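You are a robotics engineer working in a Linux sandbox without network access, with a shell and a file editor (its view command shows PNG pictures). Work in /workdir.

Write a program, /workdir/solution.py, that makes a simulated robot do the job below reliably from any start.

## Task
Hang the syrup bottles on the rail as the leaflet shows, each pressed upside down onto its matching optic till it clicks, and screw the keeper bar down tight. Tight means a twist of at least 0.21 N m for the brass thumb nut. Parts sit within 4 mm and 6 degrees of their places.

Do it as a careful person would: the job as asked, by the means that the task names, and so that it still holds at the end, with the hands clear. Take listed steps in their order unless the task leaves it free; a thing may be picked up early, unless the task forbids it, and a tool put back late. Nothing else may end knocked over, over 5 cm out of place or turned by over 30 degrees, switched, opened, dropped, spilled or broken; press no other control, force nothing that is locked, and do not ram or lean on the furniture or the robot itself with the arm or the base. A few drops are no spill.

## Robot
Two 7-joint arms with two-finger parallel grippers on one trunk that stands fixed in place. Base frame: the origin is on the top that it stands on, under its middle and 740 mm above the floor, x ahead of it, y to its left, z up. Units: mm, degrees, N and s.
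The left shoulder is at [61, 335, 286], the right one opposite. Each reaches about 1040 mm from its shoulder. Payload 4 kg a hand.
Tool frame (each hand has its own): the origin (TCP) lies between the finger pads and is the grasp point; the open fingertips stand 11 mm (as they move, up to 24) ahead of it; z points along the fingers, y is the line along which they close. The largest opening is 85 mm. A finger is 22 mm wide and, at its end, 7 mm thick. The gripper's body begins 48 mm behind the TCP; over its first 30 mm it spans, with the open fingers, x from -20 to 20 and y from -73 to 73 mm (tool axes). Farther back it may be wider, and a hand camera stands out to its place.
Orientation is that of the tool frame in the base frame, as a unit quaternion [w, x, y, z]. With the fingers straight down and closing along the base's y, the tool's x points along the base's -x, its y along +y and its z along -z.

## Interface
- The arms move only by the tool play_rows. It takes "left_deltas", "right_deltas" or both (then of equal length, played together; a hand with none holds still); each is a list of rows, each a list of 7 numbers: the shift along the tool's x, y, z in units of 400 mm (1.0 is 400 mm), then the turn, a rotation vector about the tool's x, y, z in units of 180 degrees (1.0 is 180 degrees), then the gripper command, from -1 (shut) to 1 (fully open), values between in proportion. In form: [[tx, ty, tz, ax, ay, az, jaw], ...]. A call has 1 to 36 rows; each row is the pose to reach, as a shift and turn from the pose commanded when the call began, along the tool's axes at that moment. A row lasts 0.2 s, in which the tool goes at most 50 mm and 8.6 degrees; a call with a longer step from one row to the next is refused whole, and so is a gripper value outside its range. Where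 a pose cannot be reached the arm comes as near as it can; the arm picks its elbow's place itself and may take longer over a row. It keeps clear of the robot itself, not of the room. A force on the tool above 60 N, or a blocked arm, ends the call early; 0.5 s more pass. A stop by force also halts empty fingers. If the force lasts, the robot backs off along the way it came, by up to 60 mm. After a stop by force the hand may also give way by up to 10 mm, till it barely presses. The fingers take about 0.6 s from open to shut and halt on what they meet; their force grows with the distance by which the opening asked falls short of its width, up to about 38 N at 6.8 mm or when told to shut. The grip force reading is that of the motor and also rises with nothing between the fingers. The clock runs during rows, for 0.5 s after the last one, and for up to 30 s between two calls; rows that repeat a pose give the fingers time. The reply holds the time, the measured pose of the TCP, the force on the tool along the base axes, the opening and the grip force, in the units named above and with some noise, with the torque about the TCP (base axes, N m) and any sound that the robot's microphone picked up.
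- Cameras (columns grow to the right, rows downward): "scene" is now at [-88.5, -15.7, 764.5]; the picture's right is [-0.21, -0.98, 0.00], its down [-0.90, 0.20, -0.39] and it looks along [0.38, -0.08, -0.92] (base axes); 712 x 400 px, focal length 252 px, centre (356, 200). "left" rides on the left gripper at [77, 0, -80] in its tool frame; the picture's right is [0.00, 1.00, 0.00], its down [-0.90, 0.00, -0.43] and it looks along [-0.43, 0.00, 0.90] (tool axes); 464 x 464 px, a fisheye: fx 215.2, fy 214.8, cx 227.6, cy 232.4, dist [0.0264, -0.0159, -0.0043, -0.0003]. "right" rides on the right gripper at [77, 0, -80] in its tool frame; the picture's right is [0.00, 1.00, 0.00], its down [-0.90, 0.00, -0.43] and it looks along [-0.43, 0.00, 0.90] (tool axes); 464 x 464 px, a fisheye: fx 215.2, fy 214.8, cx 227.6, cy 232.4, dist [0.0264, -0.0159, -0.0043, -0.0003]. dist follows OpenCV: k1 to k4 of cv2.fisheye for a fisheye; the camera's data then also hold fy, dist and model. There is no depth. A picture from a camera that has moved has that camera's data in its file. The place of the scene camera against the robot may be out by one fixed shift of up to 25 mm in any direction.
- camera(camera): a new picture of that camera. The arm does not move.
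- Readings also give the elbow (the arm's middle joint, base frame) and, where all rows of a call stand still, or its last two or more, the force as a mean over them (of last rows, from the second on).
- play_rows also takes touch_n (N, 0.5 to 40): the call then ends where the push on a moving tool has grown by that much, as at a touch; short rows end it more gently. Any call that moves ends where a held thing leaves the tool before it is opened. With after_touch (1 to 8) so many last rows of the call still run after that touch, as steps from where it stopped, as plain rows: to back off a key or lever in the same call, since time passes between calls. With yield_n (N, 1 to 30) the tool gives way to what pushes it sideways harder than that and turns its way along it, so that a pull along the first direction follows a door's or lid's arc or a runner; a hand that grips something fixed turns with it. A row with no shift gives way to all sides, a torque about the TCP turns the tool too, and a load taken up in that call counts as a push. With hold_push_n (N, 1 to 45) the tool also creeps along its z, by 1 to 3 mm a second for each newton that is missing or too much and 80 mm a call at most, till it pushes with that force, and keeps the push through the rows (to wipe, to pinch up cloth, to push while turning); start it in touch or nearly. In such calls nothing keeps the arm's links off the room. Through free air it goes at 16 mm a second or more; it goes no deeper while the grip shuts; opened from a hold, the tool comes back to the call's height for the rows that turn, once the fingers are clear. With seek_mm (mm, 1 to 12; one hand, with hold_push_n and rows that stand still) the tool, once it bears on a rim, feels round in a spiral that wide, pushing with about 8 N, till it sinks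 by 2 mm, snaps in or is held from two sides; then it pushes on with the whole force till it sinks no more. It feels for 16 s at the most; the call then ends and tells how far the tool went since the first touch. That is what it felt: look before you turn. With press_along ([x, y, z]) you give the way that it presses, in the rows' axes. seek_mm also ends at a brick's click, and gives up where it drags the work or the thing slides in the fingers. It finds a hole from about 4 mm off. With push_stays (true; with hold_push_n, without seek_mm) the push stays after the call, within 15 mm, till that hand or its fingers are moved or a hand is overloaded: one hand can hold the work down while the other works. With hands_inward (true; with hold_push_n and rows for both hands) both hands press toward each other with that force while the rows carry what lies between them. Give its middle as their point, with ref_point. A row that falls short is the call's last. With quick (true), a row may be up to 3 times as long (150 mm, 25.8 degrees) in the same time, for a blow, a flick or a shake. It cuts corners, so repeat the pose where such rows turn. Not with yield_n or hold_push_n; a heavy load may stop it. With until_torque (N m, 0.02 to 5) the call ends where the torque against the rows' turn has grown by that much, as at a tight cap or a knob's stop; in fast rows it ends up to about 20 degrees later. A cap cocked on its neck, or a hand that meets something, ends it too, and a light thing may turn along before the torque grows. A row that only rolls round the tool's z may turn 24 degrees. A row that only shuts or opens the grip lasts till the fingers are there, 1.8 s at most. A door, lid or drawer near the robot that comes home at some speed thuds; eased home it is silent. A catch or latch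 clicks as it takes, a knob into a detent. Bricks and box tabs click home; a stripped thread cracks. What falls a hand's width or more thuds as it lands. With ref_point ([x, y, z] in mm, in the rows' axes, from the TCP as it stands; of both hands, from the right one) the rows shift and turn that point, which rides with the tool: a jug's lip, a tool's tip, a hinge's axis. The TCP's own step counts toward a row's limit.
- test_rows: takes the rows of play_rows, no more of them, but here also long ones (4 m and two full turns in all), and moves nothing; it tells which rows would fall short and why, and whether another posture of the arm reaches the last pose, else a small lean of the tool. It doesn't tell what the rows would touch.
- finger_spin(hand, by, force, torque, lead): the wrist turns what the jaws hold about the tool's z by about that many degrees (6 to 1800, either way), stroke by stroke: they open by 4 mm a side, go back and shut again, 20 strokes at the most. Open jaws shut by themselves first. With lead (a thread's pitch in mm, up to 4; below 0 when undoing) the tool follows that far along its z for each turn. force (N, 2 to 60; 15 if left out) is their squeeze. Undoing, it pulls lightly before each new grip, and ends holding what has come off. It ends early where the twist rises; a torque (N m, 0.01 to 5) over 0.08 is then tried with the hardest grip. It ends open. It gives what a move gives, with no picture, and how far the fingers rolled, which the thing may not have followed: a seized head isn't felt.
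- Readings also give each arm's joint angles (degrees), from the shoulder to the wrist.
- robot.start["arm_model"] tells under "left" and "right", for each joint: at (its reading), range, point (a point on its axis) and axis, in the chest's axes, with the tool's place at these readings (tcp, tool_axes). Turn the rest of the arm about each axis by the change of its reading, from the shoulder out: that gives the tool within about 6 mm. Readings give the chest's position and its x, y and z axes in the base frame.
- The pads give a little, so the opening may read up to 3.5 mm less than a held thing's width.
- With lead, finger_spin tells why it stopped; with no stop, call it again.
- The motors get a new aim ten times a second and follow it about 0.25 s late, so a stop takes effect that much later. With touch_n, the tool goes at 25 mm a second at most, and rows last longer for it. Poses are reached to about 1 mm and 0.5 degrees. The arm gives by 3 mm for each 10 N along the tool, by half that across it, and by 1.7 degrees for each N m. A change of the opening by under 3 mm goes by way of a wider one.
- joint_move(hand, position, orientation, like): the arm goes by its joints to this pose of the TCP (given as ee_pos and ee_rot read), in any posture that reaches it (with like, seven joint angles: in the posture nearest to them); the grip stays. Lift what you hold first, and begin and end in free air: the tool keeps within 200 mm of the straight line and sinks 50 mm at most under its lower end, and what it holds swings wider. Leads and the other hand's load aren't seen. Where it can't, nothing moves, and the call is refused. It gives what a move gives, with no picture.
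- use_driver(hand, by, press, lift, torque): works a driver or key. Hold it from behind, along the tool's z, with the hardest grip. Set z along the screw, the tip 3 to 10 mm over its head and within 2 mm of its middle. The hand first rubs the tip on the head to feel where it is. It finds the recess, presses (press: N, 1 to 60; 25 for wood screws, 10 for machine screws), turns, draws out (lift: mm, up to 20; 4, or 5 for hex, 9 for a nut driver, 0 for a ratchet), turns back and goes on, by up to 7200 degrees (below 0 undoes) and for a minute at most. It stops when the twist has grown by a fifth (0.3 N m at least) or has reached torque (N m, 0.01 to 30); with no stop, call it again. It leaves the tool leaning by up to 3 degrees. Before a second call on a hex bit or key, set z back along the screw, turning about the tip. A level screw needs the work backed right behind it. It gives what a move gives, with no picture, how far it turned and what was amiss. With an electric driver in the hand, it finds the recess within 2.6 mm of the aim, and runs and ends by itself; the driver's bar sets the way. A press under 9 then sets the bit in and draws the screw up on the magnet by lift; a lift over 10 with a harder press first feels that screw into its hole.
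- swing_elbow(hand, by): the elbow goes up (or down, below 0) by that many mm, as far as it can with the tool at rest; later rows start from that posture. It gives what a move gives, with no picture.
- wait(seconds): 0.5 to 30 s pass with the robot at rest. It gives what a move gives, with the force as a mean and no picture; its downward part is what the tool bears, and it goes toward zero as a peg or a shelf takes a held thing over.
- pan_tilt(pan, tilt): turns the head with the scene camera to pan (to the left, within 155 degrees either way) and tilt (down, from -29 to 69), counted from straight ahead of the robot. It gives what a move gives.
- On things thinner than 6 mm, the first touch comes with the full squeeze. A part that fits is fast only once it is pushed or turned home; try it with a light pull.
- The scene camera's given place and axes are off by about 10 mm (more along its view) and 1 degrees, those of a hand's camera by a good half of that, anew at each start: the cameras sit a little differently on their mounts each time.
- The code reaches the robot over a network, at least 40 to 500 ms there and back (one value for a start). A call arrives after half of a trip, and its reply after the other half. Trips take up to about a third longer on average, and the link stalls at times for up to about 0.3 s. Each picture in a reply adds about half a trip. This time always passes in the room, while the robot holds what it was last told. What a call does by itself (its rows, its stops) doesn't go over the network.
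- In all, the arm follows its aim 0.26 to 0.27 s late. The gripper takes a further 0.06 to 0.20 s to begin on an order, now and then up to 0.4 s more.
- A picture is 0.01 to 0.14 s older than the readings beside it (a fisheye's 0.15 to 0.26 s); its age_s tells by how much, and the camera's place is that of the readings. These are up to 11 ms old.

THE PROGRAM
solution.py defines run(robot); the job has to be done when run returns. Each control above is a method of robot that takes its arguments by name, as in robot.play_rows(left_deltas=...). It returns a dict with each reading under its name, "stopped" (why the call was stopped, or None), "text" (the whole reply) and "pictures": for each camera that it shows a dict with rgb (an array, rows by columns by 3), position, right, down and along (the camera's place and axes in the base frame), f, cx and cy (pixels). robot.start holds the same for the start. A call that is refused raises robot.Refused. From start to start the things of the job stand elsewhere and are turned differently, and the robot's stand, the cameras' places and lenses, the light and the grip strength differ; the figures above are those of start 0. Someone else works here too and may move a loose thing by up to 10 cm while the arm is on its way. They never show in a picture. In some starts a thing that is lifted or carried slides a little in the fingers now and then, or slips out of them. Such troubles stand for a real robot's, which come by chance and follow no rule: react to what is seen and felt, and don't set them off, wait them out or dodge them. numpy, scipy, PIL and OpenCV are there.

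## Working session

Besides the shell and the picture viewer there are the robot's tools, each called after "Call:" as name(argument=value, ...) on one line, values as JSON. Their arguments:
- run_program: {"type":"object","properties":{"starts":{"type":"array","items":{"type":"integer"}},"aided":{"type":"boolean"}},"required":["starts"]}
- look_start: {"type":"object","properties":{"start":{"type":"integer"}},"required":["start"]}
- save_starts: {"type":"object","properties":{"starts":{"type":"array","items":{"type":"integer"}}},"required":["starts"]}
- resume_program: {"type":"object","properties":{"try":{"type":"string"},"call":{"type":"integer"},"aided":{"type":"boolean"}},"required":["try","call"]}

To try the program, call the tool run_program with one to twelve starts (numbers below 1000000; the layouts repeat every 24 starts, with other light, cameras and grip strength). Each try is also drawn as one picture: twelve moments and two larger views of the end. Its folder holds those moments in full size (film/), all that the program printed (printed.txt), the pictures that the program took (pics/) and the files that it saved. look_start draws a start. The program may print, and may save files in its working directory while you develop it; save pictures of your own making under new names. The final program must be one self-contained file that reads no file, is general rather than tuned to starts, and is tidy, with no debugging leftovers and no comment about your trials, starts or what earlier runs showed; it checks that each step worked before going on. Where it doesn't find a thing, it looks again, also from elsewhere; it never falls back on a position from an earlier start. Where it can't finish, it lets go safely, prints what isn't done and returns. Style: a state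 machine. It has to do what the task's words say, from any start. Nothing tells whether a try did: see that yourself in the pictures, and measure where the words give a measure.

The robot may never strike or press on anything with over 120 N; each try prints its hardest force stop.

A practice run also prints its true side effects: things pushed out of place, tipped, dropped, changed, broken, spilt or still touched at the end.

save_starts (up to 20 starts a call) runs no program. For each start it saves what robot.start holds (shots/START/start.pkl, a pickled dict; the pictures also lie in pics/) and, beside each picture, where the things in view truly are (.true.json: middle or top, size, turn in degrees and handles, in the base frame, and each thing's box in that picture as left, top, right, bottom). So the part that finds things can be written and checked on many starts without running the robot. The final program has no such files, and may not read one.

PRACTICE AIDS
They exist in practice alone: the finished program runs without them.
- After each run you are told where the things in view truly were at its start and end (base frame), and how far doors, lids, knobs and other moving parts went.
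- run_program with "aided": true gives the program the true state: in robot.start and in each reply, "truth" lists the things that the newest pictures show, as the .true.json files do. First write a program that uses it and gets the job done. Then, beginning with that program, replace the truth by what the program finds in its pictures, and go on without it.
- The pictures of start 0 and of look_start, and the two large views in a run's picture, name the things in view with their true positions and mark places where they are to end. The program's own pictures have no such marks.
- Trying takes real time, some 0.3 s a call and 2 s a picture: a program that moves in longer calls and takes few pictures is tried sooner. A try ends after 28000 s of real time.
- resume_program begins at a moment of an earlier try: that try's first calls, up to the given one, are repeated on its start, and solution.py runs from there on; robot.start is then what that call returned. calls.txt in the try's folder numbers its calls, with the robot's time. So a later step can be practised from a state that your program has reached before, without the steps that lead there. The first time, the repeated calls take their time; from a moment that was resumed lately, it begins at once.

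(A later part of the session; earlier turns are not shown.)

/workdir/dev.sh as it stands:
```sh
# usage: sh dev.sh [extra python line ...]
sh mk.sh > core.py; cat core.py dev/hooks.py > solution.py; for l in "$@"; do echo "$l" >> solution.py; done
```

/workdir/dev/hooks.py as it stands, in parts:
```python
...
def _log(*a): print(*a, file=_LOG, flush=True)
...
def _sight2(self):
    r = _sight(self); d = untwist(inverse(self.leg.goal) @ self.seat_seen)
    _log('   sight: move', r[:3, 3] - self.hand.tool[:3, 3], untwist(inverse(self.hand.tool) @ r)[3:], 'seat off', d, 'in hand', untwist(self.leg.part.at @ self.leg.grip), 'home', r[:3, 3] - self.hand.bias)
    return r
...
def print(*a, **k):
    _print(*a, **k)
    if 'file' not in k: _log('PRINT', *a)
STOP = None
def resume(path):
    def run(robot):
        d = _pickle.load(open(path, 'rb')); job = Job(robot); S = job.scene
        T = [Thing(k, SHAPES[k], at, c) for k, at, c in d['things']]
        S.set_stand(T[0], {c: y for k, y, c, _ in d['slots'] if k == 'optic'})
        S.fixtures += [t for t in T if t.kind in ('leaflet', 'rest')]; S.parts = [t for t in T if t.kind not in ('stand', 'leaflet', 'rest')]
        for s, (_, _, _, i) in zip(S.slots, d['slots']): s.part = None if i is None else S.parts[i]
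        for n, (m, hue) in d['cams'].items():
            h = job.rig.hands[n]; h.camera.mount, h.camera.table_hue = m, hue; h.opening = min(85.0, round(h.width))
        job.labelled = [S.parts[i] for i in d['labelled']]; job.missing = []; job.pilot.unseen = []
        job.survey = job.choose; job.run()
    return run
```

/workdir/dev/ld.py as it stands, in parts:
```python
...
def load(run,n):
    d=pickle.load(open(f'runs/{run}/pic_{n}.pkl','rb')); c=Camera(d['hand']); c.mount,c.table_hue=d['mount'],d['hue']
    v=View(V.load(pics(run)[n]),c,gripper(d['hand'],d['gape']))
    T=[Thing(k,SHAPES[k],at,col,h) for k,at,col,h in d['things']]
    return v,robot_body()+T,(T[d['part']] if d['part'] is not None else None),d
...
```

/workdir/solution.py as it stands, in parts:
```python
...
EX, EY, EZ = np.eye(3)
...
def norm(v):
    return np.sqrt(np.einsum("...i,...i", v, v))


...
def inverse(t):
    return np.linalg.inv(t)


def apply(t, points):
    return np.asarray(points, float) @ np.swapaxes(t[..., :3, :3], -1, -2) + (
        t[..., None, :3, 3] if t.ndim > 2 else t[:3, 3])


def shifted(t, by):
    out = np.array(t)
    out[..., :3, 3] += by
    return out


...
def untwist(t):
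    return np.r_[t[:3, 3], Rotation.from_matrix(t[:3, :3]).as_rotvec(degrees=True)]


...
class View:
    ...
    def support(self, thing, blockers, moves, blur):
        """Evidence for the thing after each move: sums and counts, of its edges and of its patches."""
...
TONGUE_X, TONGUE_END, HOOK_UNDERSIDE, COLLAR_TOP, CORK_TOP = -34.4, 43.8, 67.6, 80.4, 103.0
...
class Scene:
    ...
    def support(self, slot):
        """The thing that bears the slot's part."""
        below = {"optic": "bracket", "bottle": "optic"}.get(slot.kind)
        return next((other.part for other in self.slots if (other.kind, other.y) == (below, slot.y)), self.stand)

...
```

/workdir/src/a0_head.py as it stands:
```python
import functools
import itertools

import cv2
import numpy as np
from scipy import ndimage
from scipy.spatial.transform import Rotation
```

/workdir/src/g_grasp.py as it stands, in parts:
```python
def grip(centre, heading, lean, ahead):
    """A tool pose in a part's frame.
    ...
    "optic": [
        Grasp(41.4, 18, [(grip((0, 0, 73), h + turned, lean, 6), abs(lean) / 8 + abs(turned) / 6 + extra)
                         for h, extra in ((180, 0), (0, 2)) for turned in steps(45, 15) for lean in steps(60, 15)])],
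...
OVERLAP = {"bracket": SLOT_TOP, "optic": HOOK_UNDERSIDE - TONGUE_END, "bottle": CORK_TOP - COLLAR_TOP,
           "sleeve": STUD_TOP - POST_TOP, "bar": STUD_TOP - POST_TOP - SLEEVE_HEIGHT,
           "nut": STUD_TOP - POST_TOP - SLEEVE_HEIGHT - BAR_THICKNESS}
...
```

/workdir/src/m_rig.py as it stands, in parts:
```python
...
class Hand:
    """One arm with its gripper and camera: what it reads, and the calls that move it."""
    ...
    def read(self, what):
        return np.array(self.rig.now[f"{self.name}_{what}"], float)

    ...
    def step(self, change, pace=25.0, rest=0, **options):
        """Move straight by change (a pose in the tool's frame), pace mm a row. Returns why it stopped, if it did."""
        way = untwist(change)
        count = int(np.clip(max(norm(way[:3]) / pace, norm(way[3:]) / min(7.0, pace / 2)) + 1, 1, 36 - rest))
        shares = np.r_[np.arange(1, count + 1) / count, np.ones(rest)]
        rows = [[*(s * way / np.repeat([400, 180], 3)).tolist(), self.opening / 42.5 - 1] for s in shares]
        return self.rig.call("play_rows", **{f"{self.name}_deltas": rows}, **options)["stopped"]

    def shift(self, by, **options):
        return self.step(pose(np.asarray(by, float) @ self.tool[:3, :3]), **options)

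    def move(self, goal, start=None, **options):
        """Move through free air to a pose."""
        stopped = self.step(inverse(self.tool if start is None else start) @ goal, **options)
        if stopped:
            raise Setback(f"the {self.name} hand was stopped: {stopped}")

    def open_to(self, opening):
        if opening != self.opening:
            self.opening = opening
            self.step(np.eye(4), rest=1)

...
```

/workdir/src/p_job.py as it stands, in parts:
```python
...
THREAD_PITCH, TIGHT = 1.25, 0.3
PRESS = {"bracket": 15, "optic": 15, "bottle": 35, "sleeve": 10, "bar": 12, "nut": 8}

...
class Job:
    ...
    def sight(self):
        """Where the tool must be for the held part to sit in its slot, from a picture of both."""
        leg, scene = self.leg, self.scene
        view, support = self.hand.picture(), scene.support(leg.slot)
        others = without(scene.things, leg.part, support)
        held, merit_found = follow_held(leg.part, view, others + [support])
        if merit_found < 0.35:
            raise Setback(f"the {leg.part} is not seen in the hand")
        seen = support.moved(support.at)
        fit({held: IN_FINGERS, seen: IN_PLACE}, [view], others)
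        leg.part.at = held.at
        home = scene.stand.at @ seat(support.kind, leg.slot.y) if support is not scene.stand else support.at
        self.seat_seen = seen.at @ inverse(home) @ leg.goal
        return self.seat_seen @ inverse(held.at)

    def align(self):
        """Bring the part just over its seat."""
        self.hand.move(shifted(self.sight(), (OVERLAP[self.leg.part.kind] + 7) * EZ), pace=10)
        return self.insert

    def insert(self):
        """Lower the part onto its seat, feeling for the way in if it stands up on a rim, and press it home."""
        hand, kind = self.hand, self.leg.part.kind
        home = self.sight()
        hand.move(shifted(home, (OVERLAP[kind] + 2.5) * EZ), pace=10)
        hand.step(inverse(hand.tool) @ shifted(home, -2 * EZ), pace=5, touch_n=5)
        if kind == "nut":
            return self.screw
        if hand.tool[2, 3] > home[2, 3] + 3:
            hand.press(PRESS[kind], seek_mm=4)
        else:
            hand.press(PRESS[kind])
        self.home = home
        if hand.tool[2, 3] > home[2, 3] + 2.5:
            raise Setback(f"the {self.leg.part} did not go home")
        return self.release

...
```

View /workdir/v/a.png

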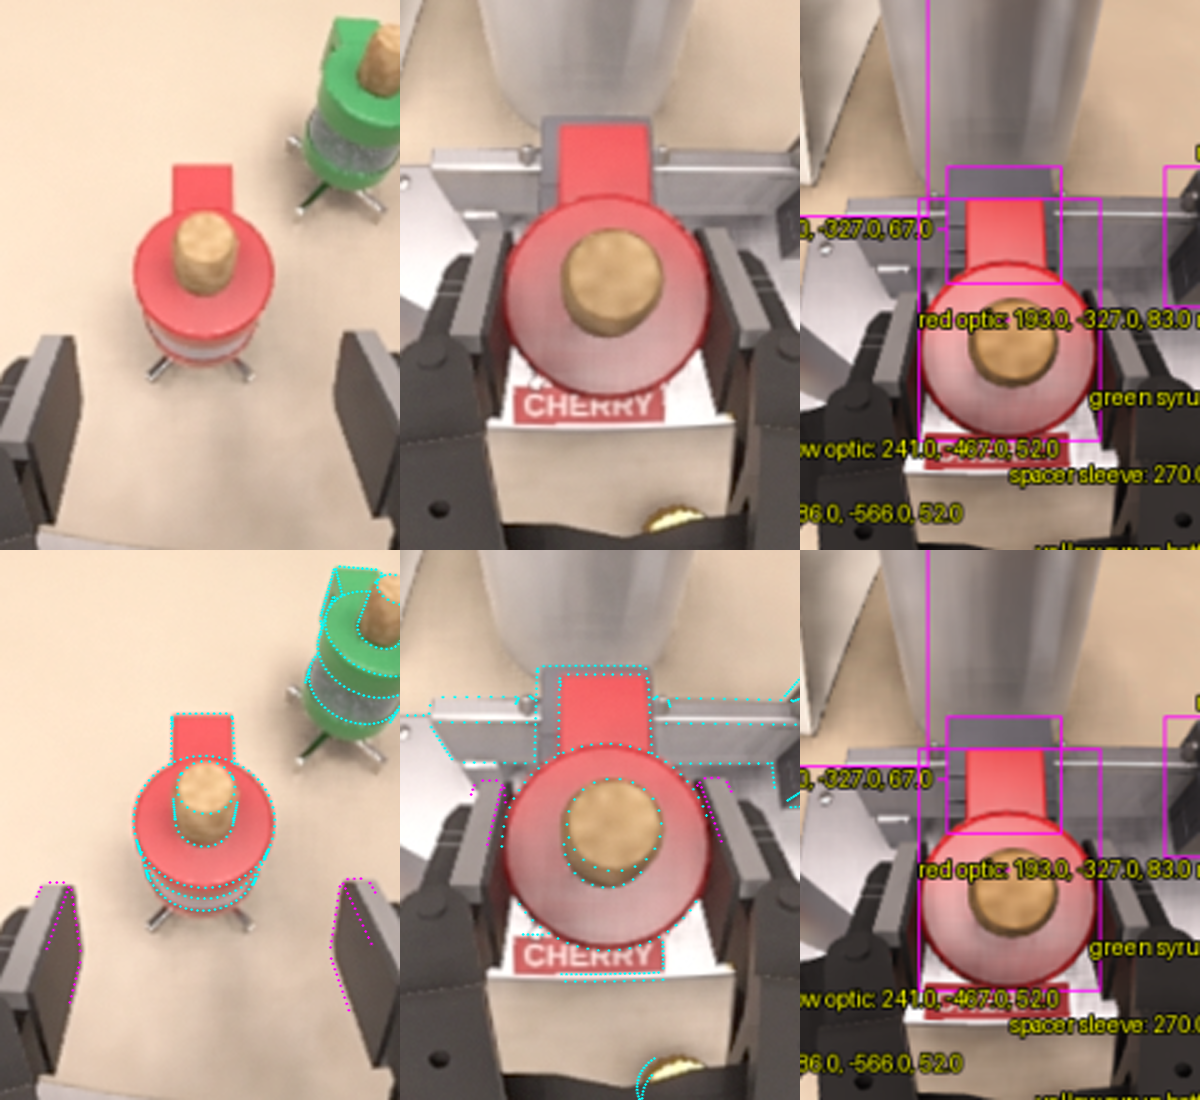

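```bash
cd /workdir; export OMP_NUM_THREADS=1 OPENBLAS_NUM_THREADS=1
python - <<'E'
p='src/g_grasp.py'; s=open(p).read()
s=s.replace("grip((0, 0, 73), h + turned, lean, 6)","grip((0, 0, 58), h + turned, lean, 5)")
open(p,'w').write(s)
p='src/m_rig.py'; s=open(p).read()
s=s.replace('''    def open_to(self''','''    def home_in(self, goal, drop):
        """Sink by stages to a pose from drop mm over it, taking out at each stage what the arm has missed."""
        for left in (drop, 0.66 * drop, 0.33 * drop, 0, 0, 0):
            miss = untwist(inverse(self.tool) @ shifted(goal, left * EZ))
            if left == 0 and norm((self.tool - goal)[:2, 3]) < 0.3 and norm(miss[:3]) < 1 and norm(miss[3:]) < 0.4:
                return
            self.move(shifted(goal, left * EZ), pace=10, rest=1)

    def open_to(self''')
open(p,'w').write(s)
p='src/p_job.py'; s=open(p).read()
s=s.replace('''        hand.move(shifted(home, (OVERLAP[kind] + 2.5) * EZ), pace=10)
        hand.step(inverse(hand.tool) @ shifted(home, -2 * EZ), pace=5, touch_n=5)
''','''        hand.home_in(shifted(home, (OVERLAP[kind] + 2) * EZ), 4)
        hand.shift(-(OVERLAP[kind] + 4) * EZ, pace=3, touch_n=4)
''')
s=s.replace("(OVERLAP[self.leg.part.kind] + 7) * EZ","(OVERLAP[self.leg.part.kind] + 9) * EZ")
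s=s.replace('''        self.seat_seen = seen.at @ inverse(home) @ leg.goal
''','''        self.seat_seen = seen.at @ inverse(home) @ leg.goal
        if support.kind == "bracket":
            mouth = (TONGUE_X, 0, HOOK_UNDERSIDE)
            self.seat_seen = shifted(leg.goal, apply(self.seat_seen, mouth) - apply(leg.goal, mouth))
''')
s=s.replace('"optic": 15,','"optic": 10,')
open(p,'w').write(s)
p='dev/hooks.py'; s=open(p).read()
s=s.replace("d = _pickle.load(open(path, 'rb')); job","d = _pickle.loads(path); job")
s=s.replace("'home', r[:3, 3] - self.hand.bias)","'home', r[:3, 3] - self.hand.bias, 'bias', self.hand.bias)")
s+='''_home_in = Hand.home_in
def _home_in2(self, goal, drop):
    n = self.rig.n; _home_in(self, goal, drop); _log('   home_in', self.rig.n - n, (self.tool - goal)[:3, 3], untwist(inverse(goal) @ self.tool)[3:])
Hand.home_in = _home_in2
'''
s=s.replace("        job.survey = job.choose; job.run()","        job.rig.n = n0; job.survey = job.choose; job.run()").replace("def resume(path):","def resume(path, n0):").replace("for n, (m, hue) in","for n, (m, hue) in")
open(p,'w').write(s)
E
cat > res.sh <<'E'
# usage: sh res.sh RUN CALL [lines]
r=$1; n=$2; shift; shift
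sh dev.sh "$@"; python -c "print('run = resume(%r, $n)' % open('runs/$r/state_$n.pkl','rb').read())" >> solution.py
E
sh res.sh 013_start50 123 'STOP="sleeve"'; cat /tmp/plan24 | tail -n +5
```

```text
9 114s bra-88R7/7 bra0L29/30 bra~R24/30 bra88L21/30 opt-88R8/20 opt88R11/24 opt~R24/30 opt0R21/30 bot~L14/15 bot-88L11/15 bot~L12/13 bot0L9/13 bot~L6/6 bot88L3/6 sle-155R27/27 sle155L20/30 bar0R15/24 nut-155R23/30 nut155L11/30
10 124s bra-88R7/7 bra0L29/30 bra~R22/30 bra88L20/30 opt-88R20/20 opt88R21/24 opt0R22/30 bot~L14/15 bot-88L11/15 bot~L16/17 bot0L13/17 bot~L9/6 bot88R6/6 sle-155R27/27 sle155L30/30 bar0R24/24 nut-155R23/30 nut155R23/30
11 120s bra-88R7/7 bra0L23/30 bra~R25/30 bra88L22/30 opt-88R16/20 opt88R11/24 opt0R24/30 bot~L16/16 bot-88L13/16 bot~L16/17 bot0L13/17 bot~R9/6 bot88R6/6 sle-155R27/27 sle155L30/30 bar0R24/24 nut-155R23/30 nut155L23/30
12 127s bra~R10/7 bra-88R7/7 bra0L27/30 bra88L25/30 opt-88R20/20 opt88R11/24 opt~R22/30 opt0R19/30 bot~L16/16 bot-88L13/16 bot~L16/17 bot0L13/17 bot~L6/6 bot88L3/6 sle-155R27/27 sle155R30/30 bar0R24/24 nut-155R23/30 nut155L23/30
13 115s bra~R10/7 bra-88R7/7 bra0L25/30 bra~R16/30 bra88L14/30 opt-88R9/20 opt88R11/24 opt0R24/30 bot~L16/16 bot-88L13/16 bot~L16/17 bot0L13/17 bot~L6/6 bot88L3/6 sle-155R27/27 sle155R30/30 bar0R24/24 nut-155R23/30 nut155L23/30
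14 114s bra-88R7/7 bra0L30/30 bra~R28/30 bra88L25/30 opt-88R20/20 opt~R24/24 opt88R21/24 opt0R10/30 bot-88L10/16 bot~L16/17 bot0L13/17 bot~L9/6 bot88R6/6 sle-155R25/27 sle155R24/30 bar0R24/24 nut-155R23/30 nut~R22/30 nut155R23/30
```

Call:
resume_program(try="013_start50", call=123, aided=true)

```text
start 50: the program ran to its end; ended at 1061 s after 297 calls; force stops 0; side effects: none; picture: runs/014_start50/film.png
truly, at the start (base frame, mm): rail bracket middle [254.0, -657.0, 21.0], turned 61.0 degrees; red optic middle [368.0, -622.0, 52.0], turned 97.0 degrees; rail bracket middle [263.0, -185.0, 21.0], turned -87.0 degrees; yellow optic middle [241.0, -467.0, 52.0], turned -49.0 degrees; rail bracket middle [332.0, -141.0, 21.0], turned -164.0 degrees; green optic middle [286.0, -566.0, 52.0], turned 98.0 degrees; spacer sleeve middle [270.0, -122.0, 23.0], turned -156.0 degrees; spacer sleeve middle [291.0, 107.0, 23.0], turned -127.0 degrees; keeper bar middle [397.0, -284.0, 16.0], turned 93.0 degrees; red syrup bottle middle [258.0, 168.0, 75.0], turned -88.0 degrees; yellow syrup bottle middle [333.0, -39.0, 75.0], turned -88.0 degrees; green syrup bottle middle [241.0, 4.0, 75.0], turned -121.0 degrees; brass thumb nut middle [286.0, -292.0, 9.0], turned -143.0 degrees; brass thumb nut middle [353.0, 51.0, 9.0], turned -170.0 degrees
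truly, at the end (base frame, mm): rail bracket middle [157.0, -329.0, 67.0], turned 90.0 degrees; red optic middle [193.0, -329.0, 72.0], turned 90.0 degrees; rail bracket middle [157.0, -241.0, 67.0], turned 90.0 degrees; yellow optic middle [193.0, -241.0, 72.0], turned 90.0 degrees; rail bracket middle [157.0, -152.0, 67.0], turned 90.0 degrees; green optic middle [193.0, -152.0, 72.0], turned 90.0 degrees; spacer sleeve middle [270.0, -122.0, 23.0], turned -156.0 degrees; spacer sleeve middle [291.0, 107.0, 23.0], turned -127.0 degrees; keeper bar middle [397.0, -284.0, 16.0], turned 93.0 degrees; red syrup bottle middle [207.0, -329.0, 175.0], turned 93.0 degrees; yellow syrup bottle middle [207.0, -241.0, 175.0], turned 92.0 degrees; green syrup bottle middle [207.0, -152.0, 175.0], turned 114.0 degrees; brass thumb nut middle [286.0, -292.0, 9.0], turned -143.0 degrees; brass thumb nut middle [353.0, 51.0, 9.0], turned -170.0 degrees; leaflet middle [-28.0, -629.0, 133.0], turned 84.0 degrees
```

```bash
cd /workdir; ls runs | tail -1; ./lg $(ls runs | tail -1) 70
```

```text
014_start50
 #274 pic left ([203.0, -328.0, 207.0], 92.0, 2)
 follow_held red bottle 0.63 change [-0. 0. -0.1 -0. -0.1 -0. ]
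 sight: move [1. -0.5 -31.7] [-0.2 0. -0. ] seat off [7.1 -0.5 -0.2 0.2 -2. -0.4] in hand [-0.8 0.7 -0.6 -0. -0.3 0.3] home [208. -325.5 183.7] bias [-1.2 0.4 0.2]
 home_in 6 [-1. 0.8 -0.3] [-0.2 0.3 0.1]
 #281 {'touch_n': 4} pos [207.9 -325.1 184.2] F [-1.4 -1.2 -0.9] w 49.1 | 9 (left hand): TOUCH | heard: snap
 #282 {'hold_push_n': 35} pos [213.4 -325.9 180.5] F [4.6 6. 32.3] w 49.3  
 #286 pic left ([207.0, -329.0, 175.0], 93.0, 4)
 seated off [8.6 -1.8 1.9 -0.2 -1.5 -1.5]
choose #286 t=728 cpu=64
read_label #286 t=728 cpu=69
 #296 pic right ([333.0, -39.0, 75.0], -88.0, 180)
 follow_part yellow bottle 0.73 change [0.3 -0.6 0. 0. -0. 0. ]
 #300 pic right ([333.0, -39.0, 75.0], -88.0, 180)
 follow_part yellow bottle 0.72 change [1.2 -0.7 0. -0. -0. -0. ]
choose #300 t=772 cpu=72
approach #300 t=772 cpu=79 yellow bottle right None [16.5 17.3] z [0. 0. -10.]
 #304 pic right ([333.0, -39.0, 75.0], -88.0, 180)
 follow_part yellow bottle 0.62 change [-1.2 0.1 0. 0. 0. 0. ]
 #306 {'touch_n': 5} pos [333.6 -40.2 149.8] F [1.3 0.7 -0.2] w 48.3  
 #312 {'touch_n': 3} pos [159.2 119.6 150.4] F [-0.8 0.5 -3.2] w 27.0 | 7 (right hand): TOUCH | 
 #316 pic right ([158.0, 119.0, 75.0], -31.0, 180)
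 follow_part yellow bottle 0.65 change [-0.8 0.2 -0. -0. 0. 0. ]
choose #316 t=810 cpu=80
approach #316 t=810 cpu=87 yellow bottle left yellow bottle [13.5 17.3] z [-7.6 -6.4 1.4]
 #327 pic left ([158.0, 119.0, 75.0], -31.0, 180)
 follow_part yellow bottle 0.60 change [0.3 2.1 -0. 0. 0. 0. ]
 #329 {'touch_n': 5} pos [161.8 121.3 63.4] F [0.1 -1.1 0.8] w 72.6  
 refused joint_move it found no way there; nothing moved
 #338 pic left ([199.0, -241.0, 217.0], 92.0, 0)
 follow_held yellow bottle 0.61 change [-0.5 0.3 0.6 -0. -0. 0.1]
 sight: move [6. 0. -42.1] [-0.3 -1.9 -1.8] seat off [8.1 0. -0.5 0.1 -2.3 -0.1] in hand [2.3 0.7 -0.5 0. 0. 0.3] home [208.6 -237.5 187. ] bias [-1. 0.1 0.3]
 #341 pic left ([205.0, -242.0, 207.0], 92.0, 3)
 follow_held yellow bottle 0.62 change [0. 0. 0.1 -0. 0.1 -0. ]
 sight: move [0.2 1.8 -31.5] [0.1 0.3 0.1] seat off [8.4 0. -0.4 0.2 -2.1 -0.1] in hand [2.3 0.7 -0.4 -0. 0.3 0.3] home [209.1 -237.2 187.2] bias [-0.8 0. 0.1]
 home_in 6 [-0.5 0.2 -0.5] [-0.2 0.2 0. ]
 #348 {'touch_n': 4} pos [209.6 -236.8 187. ] F [-1.9 -1.2 -3.2] w 49.3 | 9 (left hand): TOUCH | heard: snap
 #349 {'hold_push_n': 35} pos [214.1 -237.2 183.2] F [5.3 3.3 30.5] w 49.5  
 #353 pic left ([207.0, -241.0, 175.0], 92.0, 4)
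 seated off [10.5 0.3 0.8 0.4 -2.5 0.1]
choose #353 t=899 cpu=89
read_label #353 t=899 cpu=95
 #363 pic right ([241.0, 4.0, 75.0], -121.0, 180)
 follow_part green bottle 0.58 change [1.3 -1.1 -0. -0. -0. -0. ]
 #367 pic right ([241.0, 4.0, 75.0], -121.0, 180)
 follow_part green bottle 0.61 change [-1.8 0.7 -0. 0. 0. 0. ]
choose #367 t=942 cpu=97
approach #367 t=942 cpu=103 green bottle left None [6.3 3.3] z [0. 0. -10.]
 #375 pic left ([241.0, 4.0, 75.0], -121.0, 180)
 follow_part green bottle 0.54 change [-5.1 0. 0. -0. 0. -0. ]
 #377 {'touch_n': 5} pos [237.6 4.9 149.1] F [-0.2 0.4 -0.1] w 48.4  
 #382 {'touch_n': 3} pos [180.2 60.4 149.3] F [-0.1 0.3 -2.6] w 26.5 | 8 (left hand): TOUCH | 
 #386 pic left ([182.0, 63.0, 75.0], -53.0, 180)
 follow_part green bottle 0.55 change [1. -0.6 0. 0. -0. -0. ]
choose #386 t=994 cpu=104
approach #386 t=994 cpu=107 green bottle left green bottle [3.3 3.3] z [-9.8 -1.8 0.4]
 #392 pic left ([182.0, 63.0, 75.0], -53.0, 180)
 follow_part green bottle 0.60 change [2.4 6.3 -0. 0. 0. 0. ]
 #394 {'touch_n': 5} pos [185.2 67.2 65.2] F [0.5 0.5 -0.6] w 72.8  
 #403 pic left ([197.0, -152.0, 219.0], 114.0, 0)
 follow_held green bottle 0.56 change [-0.3 0.2 -0.3 -0. 0.3 0.2]
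 sight: move [1.7 0.3 -47.6] [0.5 1. 0.5] seat off [-1.1 -0.7 3.2 -0.4 1.1 0.2] in hand [0.1 0.4 0.2 -0. 0.1 0.2] home [204.7 -150.9 181.3] bias [-1.2 0.3 0.5]
 #406 pic left ([200.0, -153.0, 203.0], 114.0, 1)
 follow_held green bottle 0.57 change [-0.3 -0. 0.2 0. -0. -0. ]
 sight: move [-2.1 0.6 -31.2] [-0.2 0.2 -0.3] seat off [-2.8 -0.5 2.8 -0.4 1.1 0.1] in hand [-0.2 0.3 0.5 0. 0.1 0.2] home [203.2 -151.1 181.6] bias [-1.2 0.3 0.2]
 home_in 6 [0.1 0.5 0.2] [0.2 -0.1 0.1]
 #413 {'touch_n': 4} pos [203. -151.1 188.3] F [2.7 0.4 -0.4] w 49.0 | 7 (left hand): TOUCH | 
 #414 {'hold_push_n': 35, 'seek_mm': 4} pos [214.1 -150.2 183. ] F [0.7 -0.7 1.4] w 49.0 | 8 (left hand): it sank and bears again, or is held from two sides; the commanded pose is now the measured one | the left tool went since the first touch: [11.2, 1.0, -5.0] / heard: snap
 #418 pic left ([207.0, -152.0, 175.0], 114.0, 4)
 seated off [-4.3 -1.6 1.9 -0.7 3.3 -0.5]
choose #418 t=1060 cpu=109
```

```bash
cd /workdir && ls && wc -l src/* && cat mk.sh dev.sh res.sh && ls runs && ls /tmp/plan24* && grep -c . /tmp/plan24; grep -n FAIL /tmp/plan24; ps aux | grep python | head
```

```text
core.py
dev
dev.sh
lg
mk.sh
pics
res.sh
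runs
shots
solution.py
src
start0
tru.py
v
    8 src/a0_head.py
   70 src/a_math.py
  123 src/b_shape.py
  193 src/c_view.py
  170 src/d_parts.py
  122 src/e_arm.py
  140 src/f_plan.py
   69 src/g_grasp.py
   84 src/h_fit.py
  193 src/i_find.py
   61 src/k_scene.py
  138 src/l_planner.py
  115 src/m_rig.py
   85 src/n_pilot.py
  247 src/p_job.py
    2 src/z_run.py
 1820 total
cat src/a0_head.py; for f in src/a_*.py src/[b-z]_*.py; do cat $f; echo; echo; done
# usage: sh dev.sh [extra python line ...]
sh mk.sh > core.py; cat core.py dev/hooks.py > solution.py; for l in "$@"; do echo "$l" >> solution.py; done
# usage: sh res.sh RUN CALL [lines]
r=$1; n=$2; shift; shift
sh dev.sh "$@"; python -c "print('run = resume(%r, $n)' % open('runs/$r/state_$n.pkl','rb').read())" >> solution.py
001_start1
004_start9
005_start22
006_start22
007_start22
008_start3
009_start24
009_start33
009_start39
009_start44
010_start48
010_start49
010_start50
010_start51
010_start52
010_start53
010_start54
010_start55
010_start56
010_start57
010_start58
010_start59
011_start50
012_start50
013_start50
014_start50
/tmp/plan24
18
13:17 142s bra-88R5/7 bra0L29/30 bra~R25/30 bra88L22/30 opt-88R20/20 opt88R21/24 opt0R22/30 bot~L15/16 bot-88L12/16 bot~L16/17 bot0L13/17 bot~R6/6 bot88L3/6 sle-155R27/27 sle155L30/30 bar0R24/24 nut-155R9/30 FAIL:left nut
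16:20 100s bra-88R7/7 bra~R17/30 bra0R14/30 bra~R31/30 bra88L28/30 opt-88R19/20 opt~R24/24 opt88R21/24 opt0R22/30 bot~R14/15 bot-88L11/15 bot~R16/17 bot0L13/17 bot~L9/6 bot88R6/6 sle-155R27/27 sle155L30/30 bar0R24/24 nut-155R23/30 FAIL:left nut
agent     3811  0.0  0.0   4320  2664 ?        S    18:48   0:00 grep python
```

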